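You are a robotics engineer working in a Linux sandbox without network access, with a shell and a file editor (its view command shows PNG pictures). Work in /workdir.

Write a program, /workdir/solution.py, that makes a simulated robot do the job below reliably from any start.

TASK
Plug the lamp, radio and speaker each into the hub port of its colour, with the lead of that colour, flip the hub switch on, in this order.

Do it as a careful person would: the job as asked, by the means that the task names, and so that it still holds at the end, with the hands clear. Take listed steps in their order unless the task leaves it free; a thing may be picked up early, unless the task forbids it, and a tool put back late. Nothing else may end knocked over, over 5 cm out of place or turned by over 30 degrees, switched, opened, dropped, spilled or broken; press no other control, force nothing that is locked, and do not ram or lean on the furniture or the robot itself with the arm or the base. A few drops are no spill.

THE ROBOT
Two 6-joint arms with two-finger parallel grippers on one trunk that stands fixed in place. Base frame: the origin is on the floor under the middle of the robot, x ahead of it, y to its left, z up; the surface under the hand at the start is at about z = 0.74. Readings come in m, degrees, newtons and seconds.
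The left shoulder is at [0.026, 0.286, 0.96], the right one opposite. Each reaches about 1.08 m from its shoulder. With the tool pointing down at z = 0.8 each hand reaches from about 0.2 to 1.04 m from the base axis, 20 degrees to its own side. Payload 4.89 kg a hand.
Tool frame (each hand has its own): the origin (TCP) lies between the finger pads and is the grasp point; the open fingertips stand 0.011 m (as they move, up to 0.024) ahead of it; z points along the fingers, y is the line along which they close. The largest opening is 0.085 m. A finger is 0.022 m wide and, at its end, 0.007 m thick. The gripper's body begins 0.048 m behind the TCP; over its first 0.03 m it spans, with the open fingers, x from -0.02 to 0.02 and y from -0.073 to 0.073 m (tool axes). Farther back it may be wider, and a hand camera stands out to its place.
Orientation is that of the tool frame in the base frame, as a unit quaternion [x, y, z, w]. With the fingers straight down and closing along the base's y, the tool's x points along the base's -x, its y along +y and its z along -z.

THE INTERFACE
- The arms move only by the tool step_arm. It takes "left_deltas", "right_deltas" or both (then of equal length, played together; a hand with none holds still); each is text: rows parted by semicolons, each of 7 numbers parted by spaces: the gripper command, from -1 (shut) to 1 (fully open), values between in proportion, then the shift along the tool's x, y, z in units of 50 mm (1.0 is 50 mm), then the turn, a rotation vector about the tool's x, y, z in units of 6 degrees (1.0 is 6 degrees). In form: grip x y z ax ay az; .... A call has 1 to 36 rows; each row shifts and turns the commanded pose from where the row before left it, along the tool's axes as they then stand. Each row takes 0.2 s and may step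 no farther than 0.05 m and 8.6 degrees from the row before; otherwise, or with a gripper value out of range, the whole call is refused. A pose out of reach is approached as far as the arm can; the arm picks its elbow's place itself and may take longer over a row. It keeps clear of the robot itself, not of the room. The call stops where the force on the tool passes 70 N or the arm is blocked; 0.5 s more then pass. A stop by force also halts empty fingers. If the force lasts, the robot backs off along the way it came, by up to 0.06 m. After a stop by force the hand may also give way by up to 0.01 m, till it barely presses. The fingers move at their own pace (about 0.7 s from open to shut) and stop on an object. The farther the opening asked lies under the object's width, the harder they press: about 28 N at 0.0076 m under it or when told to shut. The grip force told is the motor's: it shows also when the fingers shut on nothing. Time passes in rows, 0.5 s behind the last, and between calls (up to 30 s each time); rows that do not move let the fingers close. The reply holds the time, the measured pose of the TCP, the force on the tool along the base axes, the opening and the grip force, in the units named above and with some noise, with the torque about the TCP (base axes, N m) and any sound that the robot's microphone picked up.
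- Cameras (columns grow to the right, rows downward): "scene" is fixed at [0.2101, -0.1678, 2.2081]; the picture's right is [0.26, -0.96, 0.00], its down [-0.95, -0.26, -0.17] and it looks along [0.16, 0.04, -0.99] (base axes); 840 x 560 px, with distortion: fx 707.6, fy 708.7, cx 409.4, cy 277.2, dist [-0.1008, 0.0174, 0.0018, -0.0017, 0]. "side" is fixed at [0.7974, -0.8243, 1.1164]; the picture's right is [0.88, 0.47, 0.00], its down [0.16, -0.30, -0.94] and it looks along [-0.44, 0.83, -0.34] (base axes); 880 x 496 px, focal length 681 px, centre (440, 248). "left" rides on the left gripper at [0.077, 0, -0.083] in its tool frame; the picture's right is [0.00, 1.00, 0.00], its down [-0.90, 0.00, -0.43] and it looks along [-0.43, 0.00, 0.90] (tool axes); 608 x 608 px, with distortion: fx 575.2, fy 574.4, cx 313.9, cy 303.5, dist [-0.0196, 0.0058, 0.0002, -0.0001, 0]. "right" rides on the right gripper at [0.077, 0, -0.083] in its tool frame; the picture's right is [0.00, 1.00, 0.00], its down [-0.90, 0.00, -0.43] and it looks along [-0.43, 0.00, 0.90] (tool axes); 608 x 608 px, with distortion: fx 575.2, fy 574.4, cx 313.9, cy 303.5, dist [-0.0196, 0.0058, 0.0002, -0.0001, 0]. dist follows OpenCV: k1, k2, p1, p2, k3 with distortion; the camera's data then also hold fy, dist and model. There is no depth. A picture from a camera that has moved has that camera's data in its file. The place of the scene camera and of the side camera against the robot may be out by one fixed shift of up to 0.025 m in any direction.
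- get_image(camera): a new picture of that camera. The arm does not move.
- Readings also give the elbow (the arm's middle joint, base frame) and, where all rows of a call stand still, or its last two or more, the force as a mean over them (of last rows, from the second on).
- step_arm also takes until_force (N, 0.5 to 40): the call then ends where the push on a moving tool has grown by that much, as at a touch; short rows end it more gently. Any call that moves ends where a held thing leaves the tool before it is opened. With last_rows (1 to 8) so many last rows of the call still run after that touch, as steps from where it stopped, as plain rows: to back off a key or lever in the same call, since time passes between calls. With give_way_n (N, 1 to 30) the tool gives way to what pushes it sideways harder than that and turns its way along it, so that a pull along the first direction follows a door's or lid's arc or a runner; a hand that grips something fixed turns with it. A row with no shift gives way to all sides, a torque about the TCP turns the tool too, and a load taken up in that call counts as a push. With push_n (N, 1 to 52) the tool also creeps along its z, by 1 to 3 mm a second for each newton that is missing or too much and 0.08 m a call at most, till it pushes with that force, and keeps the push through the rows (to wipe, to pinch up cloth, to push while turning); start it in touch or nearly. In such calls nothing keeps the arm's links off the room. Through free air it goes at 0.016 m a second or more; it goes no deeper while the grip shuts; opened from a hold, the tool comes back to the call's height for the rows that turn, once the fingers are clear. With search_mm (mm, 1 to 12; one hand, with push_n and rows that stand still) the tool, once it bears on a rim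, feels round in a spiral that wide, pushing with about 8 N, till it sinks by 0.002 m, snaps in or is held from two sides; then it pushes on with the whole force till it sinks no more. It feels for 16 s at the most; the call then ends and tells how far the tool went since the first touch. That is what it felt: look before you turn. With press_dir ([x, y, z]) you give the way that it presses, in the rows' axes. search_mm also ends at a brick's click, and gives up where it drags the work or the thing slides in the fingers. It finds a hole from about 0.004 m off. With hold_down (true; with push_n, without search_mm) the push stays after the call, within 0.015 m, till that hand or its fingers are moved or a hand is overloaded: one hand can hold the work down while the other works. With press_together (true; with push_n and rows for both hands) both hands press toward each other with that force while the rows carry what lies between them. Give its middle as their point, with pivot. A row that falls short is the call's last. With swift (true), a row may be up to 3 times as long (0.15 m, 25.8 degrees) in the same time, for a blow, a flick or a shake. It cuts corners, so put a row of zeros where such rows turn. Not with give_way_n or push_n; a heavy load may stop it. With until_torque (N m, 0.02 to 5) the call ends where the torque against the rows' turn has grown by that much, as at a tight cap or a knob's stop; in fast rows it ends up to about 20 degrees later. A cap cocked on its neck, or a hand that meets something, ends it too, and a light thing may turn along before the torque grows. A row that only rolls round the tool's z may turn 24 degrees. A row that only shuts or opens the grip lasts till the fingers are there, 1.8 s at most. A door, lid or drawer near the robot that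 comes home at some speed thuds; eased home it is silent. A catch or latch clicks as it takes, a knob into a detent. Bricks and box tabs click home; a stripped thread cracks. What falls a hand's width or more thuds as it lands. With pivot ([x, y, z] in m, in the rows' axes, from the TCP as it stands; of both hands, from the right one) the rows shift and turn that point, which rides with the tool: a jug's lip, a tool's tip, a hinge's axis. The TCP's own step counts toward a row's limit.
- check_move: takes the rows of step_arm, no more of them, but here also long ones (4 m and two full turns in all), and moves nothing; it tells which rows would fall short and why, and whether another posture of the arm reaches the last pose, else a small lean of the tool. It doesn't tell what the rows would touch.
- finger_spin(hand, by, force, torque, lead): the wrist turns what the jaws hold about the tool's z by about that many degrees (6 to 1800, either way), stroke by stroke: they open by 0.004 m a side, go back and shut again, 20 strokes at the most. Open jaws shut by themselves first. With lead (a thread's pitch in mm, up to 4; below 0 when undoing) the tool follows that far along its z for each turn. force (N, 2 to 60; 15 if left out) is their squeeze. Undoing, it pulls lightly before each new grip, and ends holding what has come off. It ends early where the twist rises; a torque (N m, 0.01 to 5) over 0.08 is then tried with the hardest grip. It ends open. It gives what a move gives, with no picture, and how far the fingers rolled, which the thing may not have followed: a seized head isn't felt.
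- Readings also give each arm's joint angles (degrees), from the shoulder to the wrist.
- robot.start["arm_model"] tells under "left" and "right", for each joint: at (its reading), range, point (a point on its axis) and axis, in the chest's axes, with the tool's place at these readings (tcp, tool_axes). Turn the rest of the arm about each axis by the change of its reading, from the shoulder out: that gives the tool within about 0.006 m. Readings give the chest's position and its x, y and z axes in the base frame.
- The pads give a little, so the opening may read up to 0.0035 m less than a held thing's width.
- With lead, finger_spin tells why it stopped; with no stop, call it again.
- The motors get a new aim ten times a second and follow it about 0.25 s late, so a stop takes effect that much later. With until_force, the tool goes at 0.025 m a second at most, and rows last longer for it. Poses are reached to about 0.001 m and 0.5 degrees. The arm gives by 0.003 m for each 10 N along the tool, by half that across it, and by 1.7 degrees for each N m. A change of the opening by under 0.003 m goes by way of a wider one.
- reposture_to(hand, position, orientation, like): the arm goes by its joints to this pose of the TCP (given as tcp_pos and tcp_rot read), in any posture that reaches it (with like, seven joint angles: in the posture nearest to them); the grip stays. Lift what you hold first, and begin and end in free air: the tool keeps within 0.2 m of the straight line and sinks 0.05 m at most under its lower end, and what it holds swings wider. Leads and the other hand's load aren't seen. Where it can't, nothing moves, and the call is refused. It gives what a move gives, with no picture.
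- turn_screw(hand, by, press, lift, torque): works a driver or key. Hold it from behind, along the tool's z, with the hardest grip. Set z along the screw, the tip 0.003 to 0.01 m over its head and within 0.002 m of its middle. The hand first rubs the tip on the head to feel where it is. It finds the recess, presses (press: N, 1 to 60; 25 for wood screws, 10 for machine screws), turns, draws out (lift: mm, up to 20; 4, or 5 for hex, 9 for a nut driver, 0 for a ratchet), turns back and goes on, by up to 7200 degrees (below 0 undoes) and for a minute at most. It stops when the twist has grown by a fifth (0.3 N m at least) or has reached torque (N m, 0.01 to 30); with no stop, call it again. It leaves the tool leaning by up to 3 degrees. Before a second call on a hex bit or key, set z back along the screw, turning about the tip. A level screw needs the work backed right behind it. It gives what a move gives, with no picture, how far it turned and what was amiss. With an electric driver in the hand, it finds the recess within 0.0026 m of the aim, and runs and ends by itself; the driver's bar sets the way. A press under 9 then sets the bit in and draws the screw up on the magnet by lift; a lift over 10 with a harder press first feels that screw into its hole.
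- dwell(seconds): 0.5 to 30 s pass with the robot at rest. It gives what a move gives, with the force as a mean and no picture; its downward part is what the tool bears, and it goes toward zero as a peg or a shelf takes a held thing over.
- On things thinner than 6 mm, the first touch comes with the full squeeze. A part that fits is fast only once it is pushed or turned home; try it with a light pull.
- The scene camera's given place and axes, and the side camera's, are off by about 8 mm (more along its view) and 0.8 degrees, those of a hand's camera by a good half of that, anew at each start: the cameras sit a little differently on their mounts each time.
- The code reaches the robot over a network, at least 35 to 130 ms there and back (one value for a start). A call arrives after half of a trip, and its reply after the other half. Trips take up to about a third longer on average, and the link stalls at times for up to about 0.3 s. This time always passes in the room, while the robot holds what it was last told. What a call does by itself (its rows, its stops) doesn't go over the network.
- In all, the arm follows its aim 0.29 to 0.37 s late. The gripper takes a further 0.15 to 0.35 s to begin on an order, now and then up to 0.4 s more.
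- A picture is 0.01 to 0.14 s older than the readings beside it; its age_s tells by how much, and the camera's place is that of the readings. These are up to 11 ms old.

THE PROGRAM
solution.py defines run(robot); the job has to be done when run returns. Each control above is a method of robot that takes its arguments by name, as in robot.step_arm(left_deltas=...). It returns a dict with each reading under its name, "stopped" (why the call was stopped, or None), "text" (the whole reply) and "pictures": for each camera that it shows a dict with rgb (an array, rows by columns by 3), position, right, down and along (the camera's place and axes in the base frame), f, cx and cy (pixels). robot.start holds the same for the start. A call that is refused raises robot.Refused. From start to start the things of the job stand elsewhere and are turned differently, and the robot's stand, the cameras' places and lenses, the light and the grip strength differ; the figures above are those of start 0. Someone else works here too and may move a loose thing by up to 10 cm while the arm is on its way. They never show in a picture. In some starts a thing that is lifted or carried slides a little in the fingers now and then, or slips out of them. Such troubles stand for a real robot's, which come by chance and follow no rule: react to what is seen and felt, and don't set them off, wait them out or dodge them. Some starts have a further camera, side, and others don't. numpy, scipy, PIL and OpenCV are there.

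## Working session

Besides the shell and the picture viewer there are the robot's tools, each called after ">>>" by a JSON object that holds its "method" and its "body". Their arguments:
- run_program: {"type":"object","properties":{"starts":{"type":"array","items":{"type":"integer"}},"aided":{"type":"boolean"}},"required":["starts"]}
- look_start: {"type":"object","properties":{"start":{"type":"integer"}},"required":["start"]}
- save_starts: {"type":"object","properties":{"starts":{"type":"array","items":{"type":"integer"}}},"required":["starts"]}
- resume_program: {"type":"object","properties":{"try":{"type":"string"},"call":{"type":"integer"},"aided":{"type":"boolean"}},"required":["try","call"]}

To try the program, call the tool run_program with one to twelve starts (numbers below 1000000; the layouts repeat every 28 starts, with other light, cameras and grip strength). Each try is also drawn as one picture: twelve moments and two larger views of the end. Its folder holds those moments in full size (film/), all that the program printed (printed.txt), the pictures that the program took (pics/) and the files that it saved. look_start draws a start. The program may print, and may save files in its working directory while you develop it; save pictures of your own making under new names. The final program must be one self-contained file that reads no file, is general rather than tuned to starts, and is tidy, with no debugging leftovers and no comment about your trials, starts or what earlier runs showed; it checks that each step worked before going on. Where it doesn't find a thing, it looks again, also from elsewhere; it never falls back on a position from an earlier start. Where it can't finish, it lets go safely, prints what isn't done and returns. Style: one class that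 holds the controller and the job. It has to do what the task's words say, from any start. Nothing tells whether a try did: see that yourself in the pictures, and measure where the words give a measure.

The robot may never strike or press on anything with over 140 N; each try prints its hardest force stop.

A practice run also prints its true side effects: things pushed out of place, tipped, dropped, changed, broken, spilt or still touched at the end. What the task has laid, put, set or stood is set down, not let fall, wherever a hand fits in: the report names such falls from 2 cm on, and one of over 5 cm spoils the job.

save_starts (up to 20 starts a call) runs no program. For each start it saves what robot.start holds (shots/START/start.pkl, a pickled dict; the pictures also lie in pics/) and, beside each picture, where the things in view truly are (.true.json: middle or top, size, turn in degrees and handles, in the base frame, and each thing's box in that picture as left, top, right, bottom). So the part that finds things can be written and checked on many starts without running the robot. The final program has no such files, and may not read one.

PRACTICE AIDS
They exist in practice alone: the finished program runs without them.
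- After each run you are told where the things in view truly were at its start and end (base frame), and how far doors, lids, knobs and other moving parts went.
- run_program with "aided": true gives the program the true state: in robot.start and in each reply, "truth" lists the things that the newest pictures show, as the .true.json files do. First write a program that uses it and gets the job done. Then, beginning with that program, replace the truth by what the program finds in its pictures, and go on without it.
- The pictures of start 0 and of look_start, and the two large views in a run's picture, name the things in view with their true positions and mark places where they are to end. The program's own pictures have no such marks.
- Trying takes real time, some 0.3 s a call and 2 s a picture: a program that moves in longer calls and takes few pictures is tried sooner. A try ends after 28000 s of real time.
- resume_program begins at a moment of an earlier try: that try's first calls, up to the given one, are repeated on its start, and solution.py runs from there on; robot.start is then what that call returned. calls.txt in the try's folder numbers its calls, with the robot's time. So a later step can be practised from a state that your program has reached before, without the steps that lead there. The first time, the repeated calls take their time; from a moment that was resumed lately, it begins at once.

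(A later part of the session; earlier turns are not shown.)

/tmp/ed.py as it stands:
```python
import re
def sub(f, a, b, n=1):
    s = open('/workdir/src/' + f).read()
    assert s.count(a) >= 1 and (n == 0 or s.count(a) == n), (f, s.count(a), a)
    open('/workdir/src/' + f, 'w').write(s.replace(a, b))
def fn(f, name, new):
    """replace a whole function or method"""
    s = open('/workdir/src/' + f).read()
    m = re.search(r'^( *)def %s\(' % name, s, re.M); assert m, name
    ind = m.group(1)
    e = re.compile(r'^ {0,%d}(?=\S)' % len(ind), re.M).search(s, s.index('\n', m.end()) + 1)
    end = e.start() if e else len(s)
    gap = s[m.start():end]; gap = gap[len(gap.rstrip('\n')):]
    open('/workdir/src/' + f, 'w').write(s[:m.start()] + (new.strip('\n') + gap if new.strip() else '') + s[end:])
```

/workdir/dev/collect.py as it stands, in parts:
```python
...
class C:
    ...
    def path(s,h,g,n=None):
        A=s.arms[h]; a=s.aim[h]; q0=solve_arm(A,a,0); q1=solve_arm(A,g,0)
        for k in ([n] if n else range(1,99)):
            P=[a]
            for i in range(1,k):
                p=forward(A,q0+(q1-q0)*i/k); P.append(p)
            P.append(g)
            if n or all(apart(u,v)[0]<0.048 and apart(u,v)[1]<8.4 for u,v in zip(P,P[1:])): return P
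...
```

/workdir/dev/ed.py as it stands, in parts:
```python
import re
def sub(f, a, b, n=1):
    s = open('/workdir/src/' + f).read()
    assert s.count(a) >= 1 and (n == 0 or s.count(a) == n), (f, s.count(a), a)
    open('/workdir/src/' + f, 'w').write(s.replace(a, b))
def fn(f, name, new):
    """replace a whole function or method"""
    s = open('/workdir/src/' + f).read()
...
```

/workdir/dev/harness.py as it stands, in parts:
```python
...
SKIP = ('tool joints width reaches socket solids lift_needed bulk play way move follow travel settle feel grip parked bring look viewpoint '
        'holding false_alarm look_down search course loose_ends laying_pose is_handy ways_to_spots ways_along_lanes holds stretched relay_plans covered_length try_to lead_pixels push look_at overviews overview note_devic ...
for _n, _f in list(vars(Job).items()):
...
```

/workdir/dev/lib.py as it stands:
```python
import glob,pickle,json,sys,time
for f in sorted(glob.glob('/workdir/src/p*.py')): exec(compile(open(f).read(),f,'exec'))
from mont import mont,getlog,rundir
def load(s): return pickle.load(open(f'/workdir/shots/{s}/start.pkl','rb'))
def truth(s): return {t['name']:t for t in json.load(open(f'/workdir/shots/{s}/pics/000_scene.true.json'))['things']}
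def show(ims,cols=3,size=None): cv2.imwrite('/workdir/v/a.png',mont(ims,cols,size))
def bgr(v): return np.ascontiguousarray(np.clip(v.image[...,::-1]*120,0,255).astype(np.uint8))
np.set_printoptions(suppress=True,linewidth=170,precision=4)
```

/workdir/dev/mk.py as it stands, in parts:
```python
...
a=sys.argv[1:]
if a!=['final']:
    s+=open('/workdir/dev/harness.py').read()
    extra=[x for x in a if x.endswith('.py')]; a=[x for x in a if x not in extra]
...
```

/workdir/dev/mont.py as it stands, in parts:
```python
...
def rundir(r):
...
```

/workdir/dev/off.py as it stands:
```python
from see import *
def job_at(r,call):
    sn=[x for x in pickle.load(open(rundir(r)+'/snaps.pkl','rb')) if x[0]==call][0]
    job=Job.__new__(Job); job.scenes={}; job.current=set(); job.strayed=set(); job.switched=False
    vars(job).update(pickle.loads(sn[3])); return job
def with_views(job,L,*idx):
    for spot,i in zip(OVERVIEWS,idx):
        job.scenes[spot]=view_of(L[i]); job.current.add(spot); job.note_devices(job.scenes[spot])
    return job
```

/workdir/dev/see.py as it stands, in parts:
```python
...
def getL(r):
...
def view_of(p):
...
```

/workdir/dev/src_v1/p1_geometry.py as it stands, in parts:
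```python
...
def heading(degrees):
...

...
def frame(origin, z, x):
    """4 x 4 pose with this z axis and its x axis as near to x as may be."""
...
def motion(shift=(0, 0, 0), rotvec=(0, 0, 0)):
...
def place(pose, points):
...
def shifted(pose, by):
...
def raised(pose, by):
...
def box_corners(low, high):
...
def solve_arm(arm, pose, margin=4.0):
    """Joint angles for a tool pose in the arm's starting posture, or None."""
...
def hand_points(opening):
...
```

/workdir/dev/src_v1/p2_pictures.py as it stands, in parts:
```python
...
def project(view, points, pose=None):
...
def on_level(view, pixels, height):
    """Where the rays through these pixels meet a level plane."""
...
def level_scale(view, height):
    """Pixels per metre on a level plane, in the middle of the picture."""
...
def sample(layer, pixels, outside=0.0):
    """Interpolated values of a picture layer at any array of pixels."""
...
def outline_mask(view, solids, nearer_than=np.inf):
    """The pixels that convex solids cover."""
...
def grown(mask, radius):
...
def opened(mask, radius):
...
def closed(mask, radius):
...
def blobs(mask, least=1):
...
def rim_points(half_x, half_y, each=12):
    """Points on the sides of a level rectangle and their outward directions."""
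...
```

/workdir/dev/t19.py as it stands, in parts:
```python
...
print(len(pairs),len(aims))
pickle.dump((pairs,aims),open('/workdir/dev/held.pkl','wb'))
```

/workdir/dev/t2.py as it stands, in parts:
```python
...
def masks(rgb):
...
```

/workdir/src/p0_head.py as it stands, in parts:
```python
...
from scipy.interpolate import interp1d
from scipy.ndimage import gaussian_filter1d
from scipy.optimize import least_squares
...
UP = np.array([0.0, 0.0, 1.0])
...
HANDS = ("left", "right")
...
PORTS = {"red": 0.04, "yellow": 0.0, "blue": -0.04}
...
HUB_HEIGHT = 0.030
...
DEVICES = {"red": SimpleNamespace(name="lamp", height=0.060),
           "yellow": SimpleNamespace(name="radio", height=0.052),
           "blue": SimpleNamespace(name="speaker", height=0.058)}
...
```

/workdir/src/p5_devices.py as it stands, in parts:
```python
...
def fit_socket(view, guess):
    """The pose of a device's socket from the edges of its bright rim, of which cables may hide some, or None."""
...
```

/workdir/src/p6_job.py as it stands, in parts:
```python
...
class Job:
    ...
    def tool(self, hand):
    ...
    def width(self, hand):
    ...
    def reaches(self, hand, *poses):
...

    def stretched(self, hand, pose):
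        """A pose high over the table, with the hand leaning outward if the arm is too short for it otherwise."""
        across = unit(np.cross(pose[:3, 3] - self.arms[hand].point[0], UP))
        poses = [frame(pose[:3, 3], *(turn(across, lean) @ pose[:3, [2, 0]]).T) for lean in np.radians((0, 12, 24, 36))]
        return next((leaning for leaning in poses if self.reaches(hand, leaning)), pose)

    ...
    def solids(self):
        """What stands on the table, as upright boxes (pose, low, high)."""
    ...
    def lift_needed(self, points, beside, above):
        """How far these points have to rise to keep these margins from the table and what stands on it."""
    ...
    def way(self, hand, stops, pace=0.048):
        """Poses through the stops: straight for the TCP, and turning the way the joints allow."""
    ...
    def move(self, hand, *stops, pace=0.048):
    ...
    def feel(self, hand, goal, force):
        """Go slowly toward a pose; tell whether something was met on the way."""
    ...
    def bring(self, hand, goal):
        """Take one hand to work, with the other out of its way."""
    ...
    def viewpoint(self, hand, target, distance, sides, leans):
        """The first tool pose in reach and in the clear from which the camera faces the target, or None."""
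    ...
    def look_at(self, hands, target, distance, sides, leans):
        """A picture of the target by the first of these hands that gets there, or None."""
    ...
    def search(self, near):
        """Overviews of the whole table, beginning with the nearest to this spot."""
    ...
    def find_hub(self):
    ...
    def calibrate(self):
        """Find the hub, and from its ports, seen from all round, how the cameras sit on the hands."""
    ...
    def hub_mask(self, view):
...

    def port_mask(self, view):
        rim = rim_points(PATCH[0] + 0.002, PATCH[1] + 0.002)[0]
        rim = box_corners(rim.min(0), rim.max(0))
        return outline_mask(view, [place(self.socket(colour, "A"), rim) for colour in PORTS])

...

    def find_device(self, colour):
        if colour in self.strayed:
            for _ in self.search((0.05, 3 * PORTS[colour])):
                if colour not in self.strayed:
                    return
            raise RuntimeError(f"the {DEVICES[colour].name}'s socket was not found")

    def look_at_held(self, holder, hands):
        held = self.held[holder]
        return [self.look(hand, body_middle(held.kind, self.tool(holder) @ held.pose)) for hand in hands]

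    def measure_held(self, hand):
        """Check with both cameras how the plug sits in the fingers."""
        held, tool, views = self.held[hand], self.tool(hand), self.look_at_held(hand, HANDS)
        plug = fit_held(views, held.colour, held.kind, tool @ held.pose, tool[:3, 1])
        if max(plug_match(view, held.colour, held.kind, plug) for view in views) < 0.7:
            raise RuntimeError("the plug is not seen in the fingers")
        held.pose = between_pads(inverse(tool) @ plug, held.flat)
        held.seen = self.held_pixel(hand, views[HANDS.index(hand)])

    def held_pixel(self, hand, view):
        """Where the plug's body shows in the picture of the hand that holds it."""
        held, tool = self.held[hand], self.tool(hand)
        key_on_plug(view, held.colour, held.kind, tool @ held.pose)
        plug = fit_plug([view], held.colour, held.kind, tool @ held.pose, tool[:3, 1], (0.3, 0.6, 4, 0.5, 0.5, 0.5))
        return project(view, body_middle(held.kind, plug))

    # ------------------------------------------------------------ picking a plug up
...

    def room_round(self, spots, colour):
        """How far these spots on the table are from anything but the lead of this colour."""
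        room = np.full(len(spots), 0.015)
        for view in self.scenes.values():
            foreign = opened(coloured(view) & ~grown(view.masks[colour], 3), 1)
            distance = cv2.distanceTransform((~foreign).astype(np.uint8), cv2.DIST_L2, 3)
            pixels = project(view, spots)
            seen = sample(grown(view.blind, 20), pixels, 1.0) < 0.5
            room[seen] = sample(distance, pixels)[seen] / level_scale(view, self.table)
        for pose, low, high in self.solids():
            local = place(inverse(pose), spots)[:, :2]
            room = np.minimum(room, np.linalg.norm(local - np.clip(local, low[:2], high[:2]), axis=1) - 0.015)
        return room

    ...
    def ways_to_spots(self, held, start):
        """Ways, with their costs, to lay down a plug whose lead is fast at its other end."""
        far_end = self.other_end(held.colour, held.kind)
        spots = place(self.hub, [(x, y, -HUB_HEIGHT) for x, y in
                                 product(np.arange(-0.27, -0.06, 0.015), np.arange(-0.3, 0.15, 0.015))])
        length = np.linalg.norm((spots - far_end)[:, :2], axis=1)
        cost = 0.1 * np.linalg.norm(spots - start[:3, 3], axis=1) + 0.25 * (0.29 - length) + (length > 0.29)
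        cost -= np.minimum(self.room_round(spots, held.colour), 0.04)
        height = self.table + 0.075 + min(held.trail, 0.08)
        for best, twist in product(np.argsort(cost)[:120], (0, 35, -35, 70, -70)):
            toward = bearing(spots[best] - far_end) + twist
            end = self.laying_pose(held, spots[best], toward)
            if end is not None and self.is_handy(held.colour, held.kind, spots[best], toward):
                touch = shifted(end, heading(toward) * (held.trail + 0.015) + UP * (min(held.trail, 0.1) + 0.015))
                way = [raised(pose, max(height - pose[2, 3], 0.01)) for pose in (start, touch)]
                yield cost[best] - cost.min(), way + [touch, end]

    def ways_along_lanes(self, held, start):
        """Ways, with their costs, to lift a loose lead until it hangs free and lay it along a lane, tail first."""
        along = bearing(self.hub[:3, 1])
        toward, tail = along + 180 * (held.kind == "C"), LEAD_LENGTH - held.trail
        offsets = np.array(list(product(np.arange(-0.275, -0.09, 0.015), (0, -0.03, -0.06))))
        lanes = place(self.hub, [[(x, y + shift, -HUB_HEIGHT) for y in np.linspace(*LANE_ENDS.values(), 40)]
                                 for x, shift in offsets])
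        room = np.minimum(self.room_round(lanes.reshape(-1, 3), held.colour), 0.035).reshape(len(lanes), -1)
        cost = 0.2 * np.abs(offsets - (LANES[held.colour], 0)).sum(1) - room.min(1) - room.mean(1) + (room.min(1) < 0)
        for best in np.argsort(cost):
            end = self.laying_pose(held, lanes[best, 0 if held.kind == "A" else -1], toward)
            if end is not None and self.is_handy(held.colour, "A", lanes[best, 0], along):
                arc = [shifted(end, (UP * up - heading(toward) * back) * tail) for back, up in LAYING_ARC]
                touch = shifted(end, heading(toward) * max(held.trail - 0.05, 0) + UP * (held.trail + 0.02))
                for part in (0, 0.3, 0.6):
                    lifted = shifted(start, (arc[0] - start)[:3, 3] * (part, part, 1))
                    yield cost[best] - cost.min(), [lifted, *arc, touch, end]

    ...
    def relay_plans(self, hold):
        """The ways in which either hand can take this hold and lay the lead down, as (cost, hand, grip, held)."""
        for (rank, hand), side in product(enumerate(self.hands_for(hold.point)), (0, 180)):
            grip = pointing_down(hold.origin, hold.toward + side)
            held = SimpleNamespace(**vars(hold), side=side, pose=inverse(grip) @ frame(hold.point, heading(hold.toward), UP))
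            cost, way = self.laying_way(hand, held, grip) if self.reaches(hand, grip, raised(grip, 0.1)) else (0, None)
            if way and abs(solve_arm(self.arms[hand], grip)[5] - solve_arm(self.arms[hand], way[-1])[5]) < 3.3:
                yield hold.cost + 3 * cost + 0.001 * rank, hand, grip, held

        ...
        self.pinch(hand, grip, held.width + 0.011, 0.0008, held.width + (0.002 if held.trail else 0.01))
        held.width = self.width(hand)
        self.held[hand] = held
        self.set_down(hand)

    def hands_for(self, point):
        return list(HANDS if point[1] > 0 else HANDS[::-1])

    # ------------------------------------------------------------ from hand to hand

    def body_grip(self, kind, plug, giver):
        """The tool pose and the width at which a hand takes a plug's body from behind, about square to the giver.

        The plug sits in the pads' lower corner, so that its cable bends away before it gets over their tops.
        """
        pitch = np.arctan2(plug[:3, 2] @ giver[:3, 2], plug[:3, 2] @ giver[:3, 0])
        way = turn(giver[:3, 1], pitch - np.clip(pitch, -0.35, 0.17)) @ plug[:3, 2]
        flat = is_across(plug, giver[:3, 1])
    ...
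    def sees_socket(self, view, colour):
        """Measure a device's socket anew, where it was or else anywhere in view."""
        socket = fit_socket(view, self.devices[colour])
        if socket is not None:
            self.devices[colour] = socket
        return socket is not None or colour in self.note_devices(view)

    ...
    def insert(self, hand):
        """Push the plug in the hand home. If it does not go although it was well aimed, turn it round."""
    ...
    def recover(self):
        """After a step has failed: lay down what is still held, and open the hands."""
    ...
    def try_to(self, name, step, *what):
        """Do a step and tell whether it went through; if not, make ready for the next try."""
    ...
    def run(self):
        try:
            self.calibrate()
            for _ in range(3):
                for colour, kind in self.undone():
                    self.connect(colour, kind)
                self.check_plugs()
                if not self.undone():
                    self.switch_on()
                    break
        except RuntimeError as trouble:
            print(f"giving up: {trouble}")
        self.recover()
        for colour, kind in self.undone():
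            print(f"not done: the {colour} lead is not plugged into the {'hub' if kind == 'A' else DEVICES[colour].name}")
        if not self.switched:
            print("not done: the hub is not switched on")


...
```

>>> {"method": "run_program", "body": {"starts": [53,54], "aided": true}}

```text
start 53: the program ran to its end; ended at 60 s after 34 calls; force stops 0; side effects: none; picture: runs/025_start53/film.png
truly, at the start (base frame, m): short red lead middle [0.682, -0.038, 0.742]; red lead usb-a plug middle [0.664, 0.156, 0.744], turned -175.0 degrees; red lead usb-c plug middle [0.7, -0.23, 0.743], turned 5.0 degrees; short yellow lead middle [0.749, 0.006, 0.742]; yellow lead usb-a plug middle [0.76, 0.202, 0.744], turned 177.0 degrees; yellow lead usb-c plug middle [0.738, -0.185, 0.743], turned -3.0 degrees; short blue lead middle [0.622, 0.042, 0.742]; blue lead usb-a plug middle [0.643, 0.237, 0.744], turned 174.0 degrees; blue lead usb-c plug middle [0.602, -0.149, 0.743], turned -6.0 degrees; hub switch middle [0.795, 0.04, 0.772], turned to -12.0 degrees (shut -12.0, open 12.0); green cell middle [0.663, -0.31, 0.761], turned -90.0 degrees; red lamp middle [0.864, 0.216, 0.77], turned -118.0 degrees; green cell middle [0.708, -0.31, 0.761], turned 90.0 degrees; green cell middle [0.753, -0.31, 0.761], turned 90.0 degrees; cell rest middle [0.73, -0.31, 0.75], turned -90.0 degrees; green cell middle [0.798, -0.31, 0.761], turned -90.0 degrees
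truly, at the end (base frame, m): short red lead middle [0.682, -0.038, 0.742]; red lead usb-a plug middle [0.664, 0.156, 0.744], turned -175.0 degrees; red lead usb-c plug middle [0.7, -0.23, 0.743], turned 5.0 degrees; short yellow lead middle [0.749, 0.006, 0.742]; yellow lead usb-a plug middle [0.76, 0.202, 0.744], turned 177.0 degrees; yellow lead usb-c plug middle [0.738, -0.185, 0.743], turned -3.0 degrees; short blue lead middle [0.622, 0.042, 0.742]; blue lead usb-a plug middle [0.643, 0.237, 0.744], turned 174.0 degrees; blue lead usb-c plug middle [0.602, -0.149, 0.743], turned -6.0 degrees; hub switch middle [0.795, 0.04, 0.772], turned to -12.0 degrees (shut -12.0, open 12.0); yellow radio middle [0.833, -0.04, 0.766], turned -98.0 degrees; blue speaker middle [0.852, -0.137, 0.769], turned -91.0 degrees; red lamp middle [0.864, 0.216, 0.77], turned -118.0 degrees; green cell middle [0.798, -0.31, 0.761], turned -90.0 degrees; green cell middle [0.753, -0.31, 0.761], turned 90.0 degrees; cell rest middle [0.73, -0.31, 0.75], turned -90.0 degrees
truly, parts that move: hub switch turns from -12 (shut) to 12 (open) degrees: -12 at the start, -12 to -12 on the way, -12 at the end
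{'name': 'yellow radio', 'centre': [0.833, -0.04, 0.766], 'size': [0.058, 0.05, 0.052], 'yaw': -98.0, 'tilt': 180, 'foot_top_z': [0.74, 0.792]}

start 54: the program ran to its end; ended at 59 s after 33 calls; force stops 0; side effects: none; picture: runs/025_start54/film.png
truly, at the start (base frame, m): short red lead middle [0.667, -0.042, 0.742]; red lead usb-a plug middle [0.641, 0.152, 0.744], turned -172.0 degrees; red lead usb-c plug middle [0.693, -0.233, 0.743], turned 8.0 degrees; short yellow lead middle [0.622, 0.054, 0.742]; yellow lead usb-a plug middle [0.607, 0.249, 0.744], turned -176.0 degrees; yellow lead usb-c plug middle [0.637, -0.138, 0.743], turned 4.0 degrees; short blue lead middle [0.512, 0.039, 0.742]; blue lead usb-a plug middle [0.497, 0.234, 0.744], turned -176.0 degrees; blue lead usb-c plug middle [0.526, -0.153, 0.743], turned 4.0 degrees; hub switch middle [0.695, 0.04, 0.772], turned to -12.0 degrees (shut -12.0, open 12.0); green cell middle [0.608, -0.31, 0.761], turned 90.0 degrees; green cell middle [0.653, -0.31, 0.761], turned 90.0 degrees; green cell middle [0.563, -0.31, 0.761], turned -90.0 degrees; green cell middle [0.698, -0.31, 0.761], turned -90.0 degrees; cell rest middle [0.63, -0.31, 0.75], turned -90.0 degrees; yellow radio middle [0.645, -0.042, 0.764], turned -88.0 degrees
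truly, at the end (base frame, m): short red lead middle [0.667, -0.042, 0.742]; red lead usb-a plug middle [0.641, 0.152, 0.744], turned -172.0 degrees; red lead usb-c plug middle [0.693, -0.233, 0.743], turned 8.0 degrees; short yellow lead middle [0.622, 0.054, 0.742]; yellow lead usb-a plug middle [0.607, 0.249, 0.744], turned -176.0 degrees; yellow lead usb-c plug middle [0.637, -0.138, 0.743], turned 4.0 degrees; short blue lead middle [0.512, 0.039, 0.742]; blue lead usb-a plug middle [0.497, 0.234, 0.744], turned -176.0 degrees; blue lead usb-c plug middle [0.526, -0.153, 0.743], turned 4.0 degrees; hub switch middle [0.695, 0.04, 0.772], turned to -12.0 degrees (shut -12.0, open 12.0); yellow radio middle [0.645, -0.042, 0.764], turned -88.0 degrees; blue speaker middle [0.772, -0.093, 0.769], turned -109.0 degrees; red lamp middle [0.759, 0.2, 0.77], turned -117.0 degrees; green cell middle [0.698, -0.31, 0.761], turned -90.0 degrees; green cell middle [0.653, -0.31, 0.761], turned 90.0 degrees; green cell middle [0.608, -0.31, 0.761], turned 90.0 degrees
truly, parts that move: hub switch turns from -12 (shut) to 12 (open) degrees: -12 at the start, -12 to -12 on the way, -12 at the end
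{'name': 'yellow radio', 'centre': [0.645, -0.042, 0.764], 'size': [0.058, 0.05, 0.052], 'yaw': -88.0, 'tilt': 94, 'foot_top_z': [0.735, 0.793]}
```

```bash
cd /workdir && python3 dev/see.py 25_53:8:14+25_54:8:14 4 500 2>&1 | tail -3 || true; python3 - <<'E'
import sys; sys.path.insert(0,'/workdir/dev')
from see import *
ims=[]
for r in ('25_53','25_54'):
    L=getL(r); print(len(L))
    for i in [9]+list(range(10,len(L))):
        v=view_of(L[i]); im=np.clip(v.image[...,::-1]*150,0,255).astype(np.uint8).copy()
        if i>9: im=im[100:460,124:484]
        cv2.putText(im,f'{r} {i}',(3,20),0,0.6,(255,255,255),2); ims.append(cv2.resize(im,(400,400)))
show(ims,5,400)
E
```

```text
16
15
```

View /workdir/v/a.png

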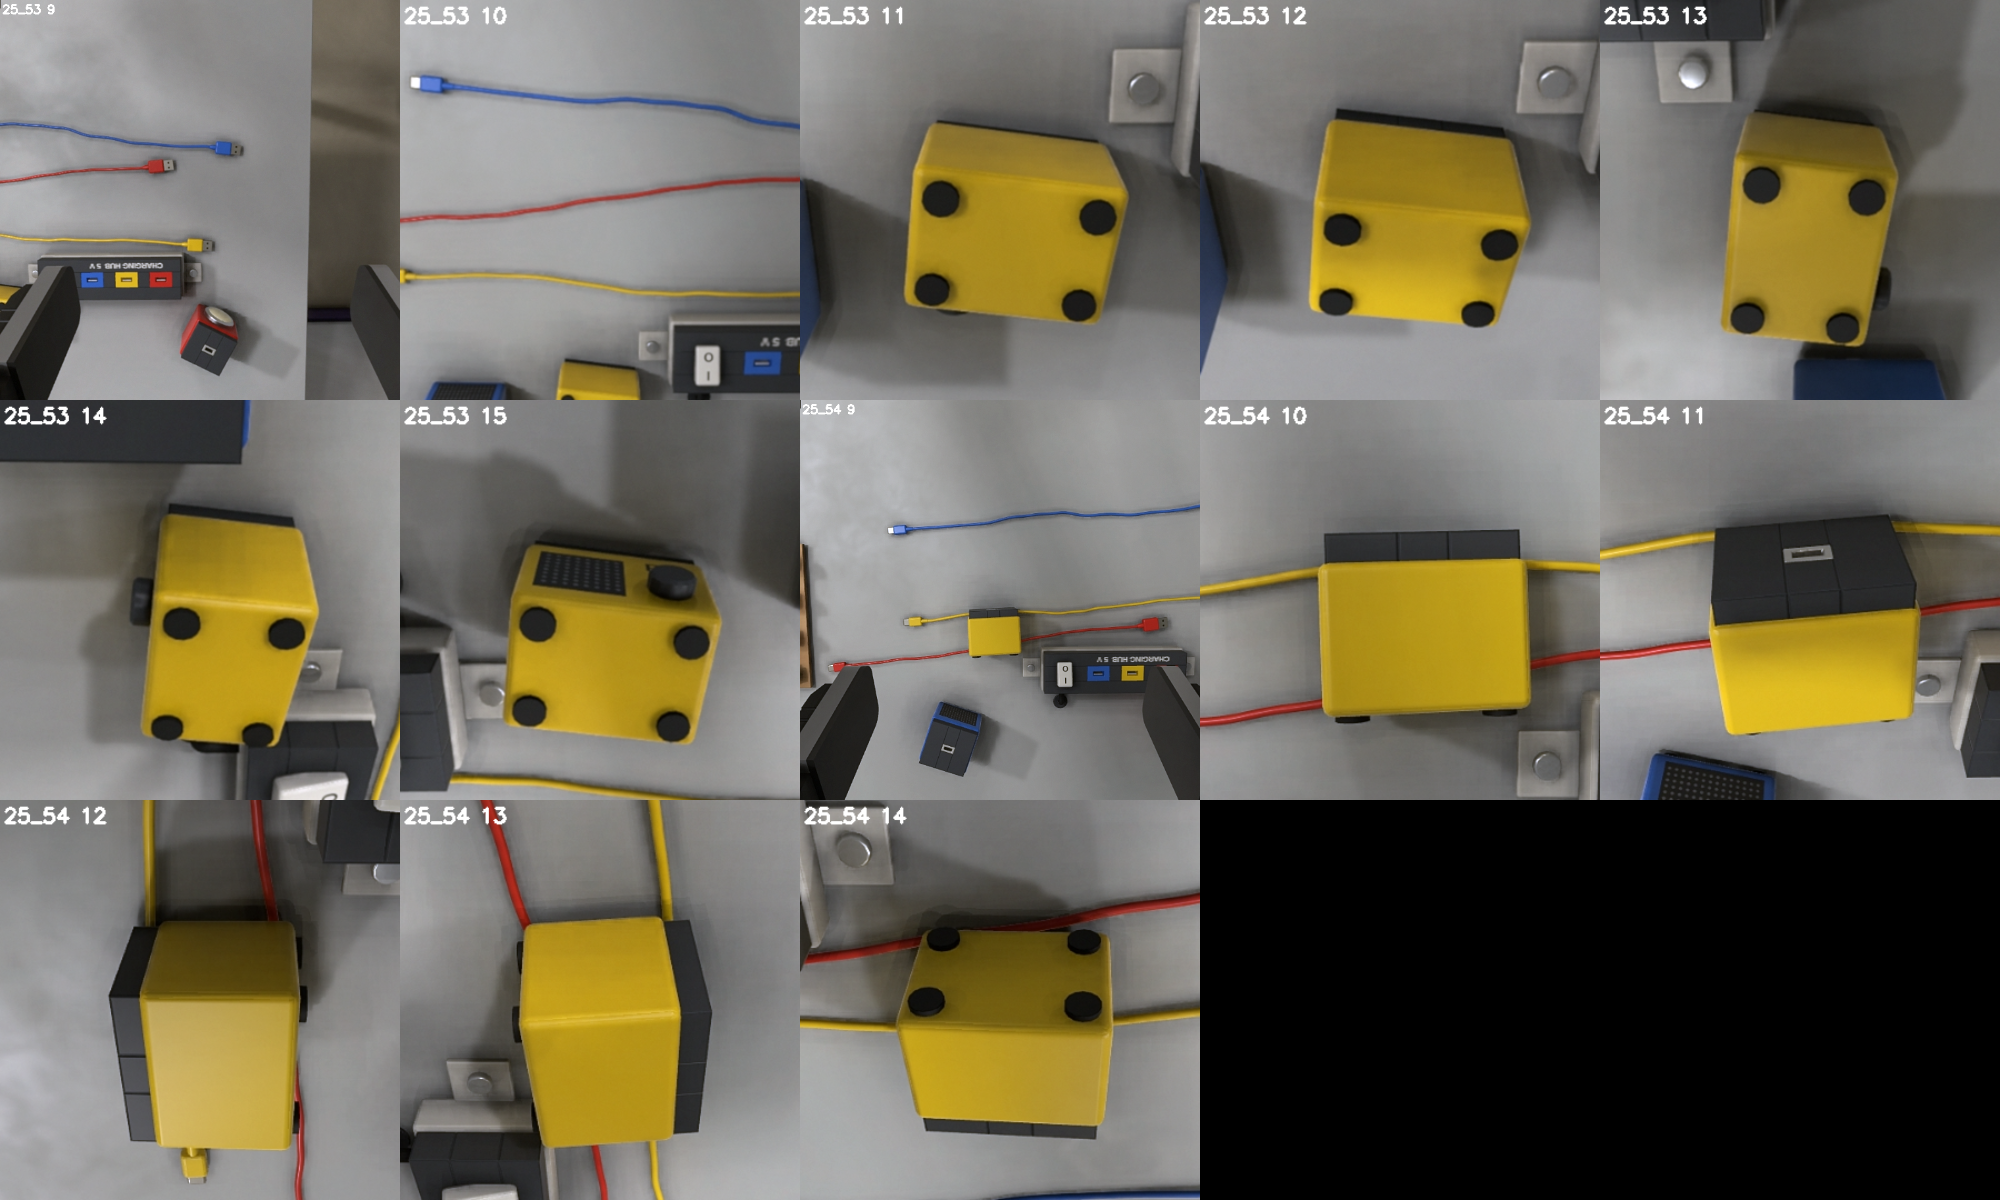

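```bash
cd /workdir && python3 - <<'E'
import sys; sys.path.insert(0,'dev')
from ed import *
J='p6_job.py'
sub('p0_head.py','from scipy.ndimage import gaussian_filter1d','from scipy.ndimage import binary_fill_holes, gaussian_filter1d')
s=open('src/p5_devices.py').read().rstrip('\n')
s+='''


def find_block(view, colour, table, ignore):
    """The coloured body of a tipped device, or None.

    In a picture from straight above, `top` is the way that its dark cap faces, or None if that does not show.
    """
    height = table + 0.047
    scale = level_scale(view, height)
    bodies = blobs(opened(binary_fill_holes(closed(view.masks[colour], 0.002 * scale)), 0.011 * scale))
    if not bodies:
        return None
    pixels = cv2.convexHull(np.argwhere(max(bodies, key=np.sum))[:, ::-1].astype(np.int32))[:, 0]
    middle, size, turned = cv2.minAreaRect(on_level(view, pixels, height)[:, :2].astype(np.float32))
    pose = frame(np.array([*middle, height]), UP, heading(turned + 90 * (size[0] > size[1])))
    rim, outward = rim_points(min(size) / 2 + 0.005, max(size) / 2 + 0.005)
    beside = np.median(sample(np.where(ignore, 1, view.value), project(view, place(pose, rim)), 1.0).reshape(4, -1), 1)
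    top = None
    if beside.min() < min(0.5, 0.65 * np.median(beside)):
        top = pose[:3, :3] @ outward.reshape(4, -1, 3)[np.argmin(beside), 0]
    elif sample(view.masks[colour], project(view, pose[:3, 3])) > 0.5:
        top = -UP
    middle = np.array([*middle, table + 0.025]) + (0 if top is None else 0.005 * top * [1, 1, 0])
    return SimpleNamespace(middle=middle, top=top, lengthwise=pose[:3, 1], size=size)


'''
open('src/p5_devices.py','w').write(s)
fn(J,'find_device','''
    def find_device(self, colour):
        """Find a device's socket; a device that lies on its side or its head is first set on its feet."""
        for _ in range(5):
            block = None
            for view in self.search((0.05, 3 * PORTS[colour])) if colour in self.strayed else ():
                if colour not in self.strayed:
                    break
                found = find_block(view, colour, self.table, view.blind)
                if found is not None and (block is None or min(found.size) > min(block.size)):
                    block = found
            if colour not in self.strayed:
                return
            spots = ([block.middle] if block else []) + ([self.devices[colour][:3, 3]] if colour in self.devices else [])
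            view = spots and self.look_at(self.hands_for(spots[0]), spots[0], 0.27, (180, 90, 270, 0), (25, 15))
            if not view:
                break
            if self.sees_socket(view, colour):
                return self.strayed.discard(colour)
            self.devices.pop(colour, None)
            standing = outline_mask(view, [place(pose, box_corners(low, high)) for pose, low, high in self.solids()])
            block = find_block(view, colour, self.table, standing | view.blind)
            if block is None or block.top is None:
                break
            self.tip_up(colour, block)
        raise RuntimeError(f"the {DEVICES[colour].name}'s socket was not found")
''')
sub(J,'''        socket = fit_socket(view, self.devices[colour])
''','''        socket = fit_socket(view, self.devices[colour]) if colour in self.devices else None
''')
sub(J,'''    def room_round(self, spots, colour):
        """How far these spots on the table are from anything but the lead of this colour."""
''','''    def room_round(self, spots, own):
        """How far these spots on the table are from anything but the pixels that `own` gives for a picture."""
''')
sub(J,"~grown(view.masks[colour], 3), 1)\n            distance","~grown(own(view), 3), 1)\n            distance")
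sub(J,"self.room_round(spots, held.colour)","self.room_round(spots, lambda view: view.masks[held.colour])")
sub(J,"        room = np.minimum(self.room_round(lanes.reshape(-1, 3), held.colour), 0.035).reshape(len(lanes), -1)\n",
"""        room = self.room_round(lanes.reshape(-1, 3), lambda view: view.masks[held.colour])
        room = np.minimum(room, 0.035).reshape(len(lanes), -1)
""")
sub(J,'''    # ------------------------------------------------------------ from hand to hand
''','''    # ------------------------------------------------------------ setting a device on its feet

    def has_room(self, hand, grip):
        """Whether the open hand gets to this grip on a device along its fingers, and away upward."""
        poses = [grip, grip @ motion((0, 0, -0.06)), raised(grip, 0.12)]
        return self.reaches(hand, *poses) and all(
            self.lift_needed(place(pose, hand_points(0.075)), 0.003, 0.004) <= 0 for pose in poses[:2])

    def quarter_turns(self, colour, block):
        """Ways, as (hand, grip, end), to set a tipped device down on a free spot, a quarter turn more upright."""
        on_head = block.top[2] < 0
        axes = (block.lengthwise, -block.lengthwise) if on_head else (np.cross(block.top, UP),)
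        leaning = [(axis, motion(rotvec=axis * lean) @ frame(np.zeros(3), -UP, np.cross(axis, UP) * side))
                   for axis, lean, side in product(axes, np.radians((-45, -35, -55)), (1, -1))]
        leaning = [(hand, axis, pose @ motion((0, 0, -0.01))) for hand in self.hands_for(block.middle)
                   for axis, pose in leaning]
        leaning = [(hand, axis, pose) for hand, axis, pose in leaning if self.has_room(hand, shifted(pose, block.middle))]
        spots = place(self.hub, [(x, y + PORTS[colour], -HUB_HEIGHT) for x, y in
                                 product(np.arange(-0.06, 0.16, 0.01), np.arange(-0.24, 0.15, 0.01))])
        corners = block.middle + box_corners((-0.033, -0.033, -0.025), (0.033, 0.033, 0.03))
        room = self.room_round(spots, lambda view: outline_mask(view, [corners]) & view.masks[colour])
        cost = np.linalg.norm(spots - block.middle, axis=1) - 10 * np.minimum(room, 0.038)
        for spot, yaw, (hand, axis, pose) in product(spots[np.argsort(cost)[:80:2]] + UP * 0.025,
                                                     np.radians((0, 45, -45, 90, -90, 135, -135, 180)), leaning):
            grip, again = shifted(pose, block.middle), motion(spot, UP * yaw) @ pose
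            end = motion(spot, UP * yaw) @ motion(rotvec=axis * np.pi / 2) @ pose
            if self.has_room(hand, end) and (not on_head or self.has_room(hand, again)) and \\
                    abs(solve_arm(self.arms[hand], grip)[5] - solve_arm(self.arms[hand], end)[5]) < 3.3:
                yield hand, grip, end

    def tip_up(self, colour, block):
        """Take a tipped device by its sides with a leaning hand, and set it down with the hand leaning the other way."""
        hand, grip, end = next(self.quarter_turns(colour, block), (None,) * 3)
        if hand is None:
            raise RuntimeError(f"there is no room to turn the {DEVICES[colour].name}")
        back = motion((0, 0, -0.06))
        self.opening[hand] = 0.075
        self.bring(hand, raised(grip @ back, 0.05))
        self.current.clear()
        self.move(hand, grip @ back, grip @ motion((0, 0, -0.045)))
        self.feel(hand, grip, 6)
        self.grip(hand, 0.0)
        try:
            if self.width(hand) > 0.03:
                self.move(hand, raised(grip, 0.12), raised(end, 0.12), raised(end, 0.015), pace=0.03)
        finally:
            self.feel(hand, raised(self.tool(hand), end[2, 3] - 0.008 - self.tool(hand)[2, 3]), 4)
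            self.grip(hand, 0.075)
            self.move(hand, self.tool(hand) @ back, raised(self.tool(hand) @ back, 0.06), pace=0.02)

    # ------------------------------------------------------------ from hand to hand
''')
sub(J,'''            self.calibrate()
''','''            self.calibrate()
            for colour in DEVICES:
                self.try_to(DEVICES[colour].name, self.find_device, colour)
''')
s=open('dev/harness.py').read()
s=s.replace("'holding false_alarm","'has_room quarter_turns holding false_alarm")
open('dev/harness.py','w').write(s)
E
cd dev && cat > t24.py <<'E'
from off import *
for r,ov,cl in (('25_53',(8,9,10),11),('25_54',(8,9),10)):
    L=getL(r); job=job_at('22_4',[x[0] for x in pickle.load(open(rundir('22_4')+'/snaps.pkl','rb'))][0])
    job.devices={}; job.seated={}
    hub=find_hub(view_of(L[7]),0.77)[0]; job.hub=hub
    with_views(job,L,*ov); print(job.devices.keys())
    for i in list(ov)+[cl]:
        v=view_of(L[i]); b=find_block(v,'yellow',0.74,v.blind|job.hub_mask(v)); print(i,b)
    t0=time.time(); o=next(job.quarter_turns('yellow',b),None); print(time.time()-t0)
    if o: print(o[0],o[1][:3].round(3),o[2][:3].round(3),sep='\n')
E
python3 t24.py
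```

```text
dict_keys(['red', 'blue'])
8 None
9 None
10 namespace(middle=array([ 0.8201, -0.0364,  0.765 ]), top=array([0.1422, 0.9898, 0.    ]), lengthwise=array([-0.9898,  0.1422,  0.    ]), size=(0.0583353154361248, 0.06472587585449219))
11 namespace(middle=array([ 0.8244, -0.0383,  0.765 ]), top=array([-0., -0., -1.]), lengthwise=array([-0.1439, -0.9896,  0.    ]), size=(0.05808497220277786, 0.056318946182727814))
0.09701228141784668
dict_keys(['red', 'blue'])
8 namespace(middle=array([ 0.6401, -0.0067,  0.765 ]), top=array([-0.9994,  0.0358,  0.    ]), lengthwise=array([-0.9994,  0.0358,  0.    ]), size=(0.02424011379480362, 0.04518267512321472))
9 namespace(middle=array([ 0.6384, -0.0401,  0.765 ]), top=array([-0.9992, -0.0396,  0.    ]), lengthwise=array([-0.0396,  0.9992,  0.    ]), size=(0.04368482530117035, 0.05816463753581047))
10 namespace(middle=array([ 0.6422, -0.0408,  0.765 ]), top=array([-0.9985, -0.0553,  0.    ]), lengthwise=array([-0.0553,  0.9985,  0.    ]), size=(0.04264228045940399, 0.05751712992787361))
0.11046600341796875
left
[[-0.706 -0.055  0.706  0.635]
 [-0.039  0.998  0.039 -0.041]
 [-0.707 -0.    -0.707  0.772]]
[[-0.472 -0.745 -0.472  0.638]
 [-0.527  0.667 -0.527 -0.035]
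 [ 0.707  0.    -0.707  0.772]]
```

```bash
cd /workdir && python3 - <<'E'
import sys; sys.path.insert(0,'dev')
from ed import *
J='p6_job.py'
sub(J,'''    def room_round(self, spots, own):
        """How far these spots on the table are from anything but the pixels that `own` gives for a picture."""
''','''    def room_round(self, spots, own, margin=0.015):
        """How far these spots are from what stands, less a margin, and from any colour but the pixels own(view)."""
''')
sub(J,"np.clip(local, low[:2], high[:2]), axis=1) - 0.015)","np.clip(local, low[:2], high[:2]), axis=1) - margin)")
sub(J,'''        corners = block.middle + box_corners((-0.033, -0.033, -0.025), (0.033, 0.033, 0.03))
        room = self.room_round(spots, lambda view: outline_mask(view, [corners]) & view.masks[colour])
        cost = np.linalg.norm(spots - block.middle, axis=1) - 10 * np.minimum(room, 0.038)
''','''        body = block.middle + box_corners((-0.033, -0.033, -0.025), (0.033, 0.033, 0.03))
        room = self.room_round(spots, lambda view: self.solid_mask(view) | outline_mask(view, [body]), -0.012)
        cost = np.linalg.norm(spots - block.middle, axis=1) - 10 * np.minimum(room, 0.052)
''')
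sub(J,'''            standing = outline_mask(view, [place(pose, box_corners(low, high)) for pose, low, high in self.solids()])
            block = find_block(view, colour, self.table, standing | view.blind)
''','''            block = find_block(view, colour, self.table, self.solid_mask(view) | view.blind)
''')
sub(J,'''    def port_mask(''','''    def solid_mask(self, view):
        return outline_mask(view, [place(pose, box_corners(low, high)) for pose, low, high in self.solids()])

    def port_mask(''')
s=open('dev/harness.py').read()
s=s.replace("'has_room ","'solid_mask has_room ")
open('dev/harness.py','w').write(s)
E
cd dev && cat >> t24.py <<'E'
    if r=='25_53':
        print([job.viewpoint(h,b.middle,0.27,[s],[l]) is not None for h in HANDS for s in (180,90,270,0) for l in (25,15)])
        for hand in HANDS:
          for axis in (b.lengthwise,-b.lengthwise):
            for lean,side in product((-45,-35,-55),(1,-1)):
                g=shifted(motion(rotvec=axis*np.radians(lean))@frame(np.zeros(3),-UP,np.cross(axis,UP)*side)@motion((0,0,-.01)),b.middle)
                print(hand,g[:3,2].round(2),g[2,0].round(1),job.reaches(hand,g),job.reaches(hand,g@motion((0,0,-.06))),'%.3f'%job.lift_needed(place(g,hand_points(.075)),.003,.004))
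E
python3 t24.py | grep -v namespace
```

```text
dict_keys(['red', 'blue'])
8 None
9 None
0.15700936317443848
[False, False, False, False, True, True, True, True, False, False, True, True, False, True, True, True]
left [-0.7   0.1  -0.71] 0.7 False False 0.021
left [-0.7   0.1  -0.71] -0.7 False False 0.021
left [-0.57  0.08 -0.82] 0.6 False False 0.015
left [-0.57  0.08 -0.82] -0.6 False False 0.015
left [-0.81  0.12 -0.57] 0.8 False False 0.028
left [-0.81  0.12 -0.57] -0.8 False False 0.028
left [ 0.7  -0.1  -0.71] 0.7 True True 0.006
left [ 0.7  -0.1  -0.71] -0.7 True True 0.006
left [ 0.57 -0.08 -0.82] 0.6 True True 0.004
left [ 0.57 -0.08 -0.82] -0.6 True True 0.004
left [ 0.81 -0.12 -0.57] 0.8 True True 0.009
left [ 0.81 -0.12 -0.57] -0.8 True True 0.018
right [-0.7   0.1  -0.71] 0.7 False False 0.021
right [-0.7   0.1  -0.71] -0.7 False False 0.021
right [-0.57  0.08 -0.82] 0.6 False False 0.015
right [-0.57  0.08 -0.82] -0.6 False False 0.015
right [-0.81  0.12 -0.57] 0.8 False False 0.028
right [-0.81  0.12 -0.57] -0.8 False False 0.028
right [ 0.7  -0.1  -0.71] 0.7 True True 0.006
right [ 0.7  -0.1  -0.71] -0.7 True True 0.006
right [ 0.57 -0.08 -0.82] 0.6 True True 0.004
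right [ 0.57 -0.08 -0.82] -0.6 True True 0.004
right [ 0.81 -0.12 -0.57] 0.8 True True 0.009
right [ 0.81 -0.12 -0.57] -0.8 True True 0.018
dict_keys(['red', 'blue'])
0.13953733444213867
left
[[ 0.573  0.055  0.818  0.634]
 [ 0.032 -0.998  0.045 -0.041]
 [ 0.819 -0.    -0.574  0.771]]
[[-0.045  0.998  0.032  0.753]
 [ 0.818  0.055 -0.573 -0.005]
 [-0.574 -0.    -0.819  0.773]]
```

```bash
cd /workdir && python3 - <<'E'
import sys; sys.path.insert(0,'dev')
from ed import *
J='p6_job.py'
sub(J,'''        leaning = [(axis, motion(rotvec=axis * lean) @ frame(np.zeros(3), -UP, np.cross(axis, UP) * side))
                   for axis, lean, side in product(axes, np.radians((-45, -35, -55)), (1, -1))]
        leaning = [(hand, axis, pose @ motion((0, 0, -0.01))) for hand in self.hands_for(block.middle)
                   for axis, pose in leaning]
        leaning = [(hand, axis, pose) for hand, axis, pose in leaning if self.has_room(hand, shifted(pose, block.middle))]
''','''        grips = []
        for high, hand, axis, lean, side in product((0.002, 0.01), self.hands_for(block.middle), axes,
                                                    np.radians((-45, -35, -55)), (1, -1)):
            pose = motion(UP * high, axis * lean) @ frame(UP * 0.01, -UP, np.cross(axis, UP) * side)
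            if self.has_room(hand, shifted(pose, block.middle)):
                grips.append((hand, axis, pose))
''')
sub(J,"135, -135, 180)), leaning):","135, -135, 180)), grips):")
E
cat > dev/x_tip.py <<'E'
def DEV(job):
    job.calibrate()
    for colour in DEVICES: job.try_to(DEVICES[colour].name, job.find_device, colour)
    job.recover()
E
cd dev; sed -i '/if r==.25_53.:/,$d' t24.py; python3 t24.py | grep -v namespace; cd ..; python3 dev/mk.py dev/x_tip.py
```

```text
dict_keys(['red', 'blue'])
8 None
9 None
11.71628713607788
dict_keys(['red', 'blue'])
0.35396575927734375
left
[[ 0.573  0.055  0.818  0.634]
 [ 0.032 -0.998  0.045 -0.041]
 [ 0.819 -0.    -0.574  0.773]]
[[-0.045  0.998  0.032  0.753]
 [ 0.818  0.055 -0.573 -0.003]
 [-0.574 -0.    -0.819  0.773]]
```

```bash
cd /workdir && python3 - <<'E'
import sys; sys.path.insert(0,'dev')
from ed import *
J='p6_job.py'
fn(J,'quarter_turns','''
    def quarter_turns(self, block, home):
        """Ways, as (hand, grip, end), to set a tipped device down a quarter turn more upright.

        It goes on a free spot near its home; one that needs a second turn goes in front of the hub first.
        """
        on_head, grips = block.top[2] < 0, []
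        axes = (block.lengthwise, -block.lengthwise) if on_head else (np.cross(block.top, UP),)
        for high, hand, axis, lean, side in product((0.002, 0.01), self.hands_for(block.middle), axes,
                                                    np.radians((-45, -35, -55)), (1, -1)):
            pose = motion(UP * high, axis * lean) @ frame(UP * 0.01, -UP, np.cross(axis, UP) * side)
            if self.has_room(hand, shifted(pose, block.middle)):
                grips.append((hand, axis, pose))
        spots = self.table_spots((-0.28, -0.1) if on_head else (-0.06, 0.12), (-0.28, 0.16), 0.01)
        body = block.middle + box_corners((-0.033, -0.033, -0.025), (0.033, 0.033, 0.03))
        room = self.room_round(spots, lambda view: self.solid_mask(view) | outline_mask(view, [body]), -0.012)
        cost = np.linalg.norm(spots - home, axis=1) - 10 * np.minimum(room, 0.052)
        for spot, yaw, (hand, axis, pose) in product(spots[np.argsort(cost)[:80:2]] + UP * 0.025,
                                                     np.radians((0, 45, -45, 90, -90, 135, -135, 180)), grips):
            grip, again = shifted(pose, block.middle), motion(spot, UP * yaw) @ pose
            end = motion(spot, UP * yaw) @ motion(rotvec=axis * np.pi / 2) @ pose
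            if self.has_room(hand, end) and (not on_head or self.has_room(hand, again)) and \\
                    self.turns_freely(hand, grip, end):
                yield hand, grip, end
''')
sub(J,"def tip_up(self, colour, block):","def tip_up(self, block, home):")
sub(J,"next(self.quarter_turns(colour, block), (None,) * 3)","next(self.quarter_turns(block, home), (None,) * 3)")
sub(J,'''raise RuntimeError(f"there is no room to turn the {DEVICES[colour].name}")''','''raise RuntimeError("there is no room to set it on its feet")''')
sub(J,"            self.tip_up(colour, block)\n","            places.append(block.middle)\n            self.tip_up(block, places[0])\n")
sub(J,'''        for _ in range(5):
            block = None
''','''        places = []
        for _ in range(5):
            block = None
''')
sub(J,'''        spots = place(self.hub, [(x, y, -HUB_HEIGHT) for x, y in
                                 product(np.arange(-0.27, -0.06, 0.015), np.arange(-0.3, 0.15, 0.015))])
''','''        spots = self.table_spots((-0.27, -0.06), (-0.3, 0.15), 0.015)
''')
sub(J,'''    def room_round(''','''    def table_spots(self, xs, ys, step):
        """Points on the table, within these limits in the hub's frame."""
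        return place(self.hub, list(product(np.arange(*xs, step), np.arange(*ys, step), [-HUB_HEIGHT])))

    def room_round(''')
sub(J,"if way and abs(solve_arm(self.arms[hand], grip)[5] - solve_arm(self.arms[hand], way[-1])[5]) < 3.3:","if way and self.turns_freely(hand, grip, way[-1]):")
sub(J,'''    def stretched(''','''    def turns_freely(self, hand, start, end):
        """Whether the wrist rolls no more than about half a turn between two poses in reach."""
        return abs(solve_arm(self.arms[hand], start)[5] - solve_arm(self.arms[hand], end)[5]) < 3.3

    def stretched(''')
s=open('dev/harness.py').read()
s=s.replace("'solid_mask ","'turns_freely table_spots solid_mask ")
open('dev/harness.py','w').write(s)
E
cd dev; sed -i "s/quarter_turns('yellow',b)/quarter_turns(b,b.middle)/" t24.py; python3 t24.py | grep -v namespace; cd ..; python3 dev/mk.py dev/x_tip.py
```

```text
dict_keys(['red', 'blue'])
8 None
9 None
0.289780855178833
right
[[ 0.7   -0.144  0.7    0.817]
 [-0.102 -0.99  -0.102 -0.037]
 [ 0.707 -0.    -0.707  0.782]]
[[ 0.7   -0.144 -0.7    0.579]
 [-0.102 -0.99   0.102 -0.036]
 [-0.707 -0.    -0.707  0.772]]
dict_keys(['red', 'blue'])
0.3397817611694336
left
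[[ 0.573  0.055  0.818  0.634]
 [ 0.032 -0.998  0.045 -0.041]
 [ 0.819 -0.    -0.574  0.773]]
[[-0.045  0.998  0.032  0.753]
 [ 0.818  0.055 -0.573 -0.003]
 [-0.574 -0.    -0.819  0.773]]
```

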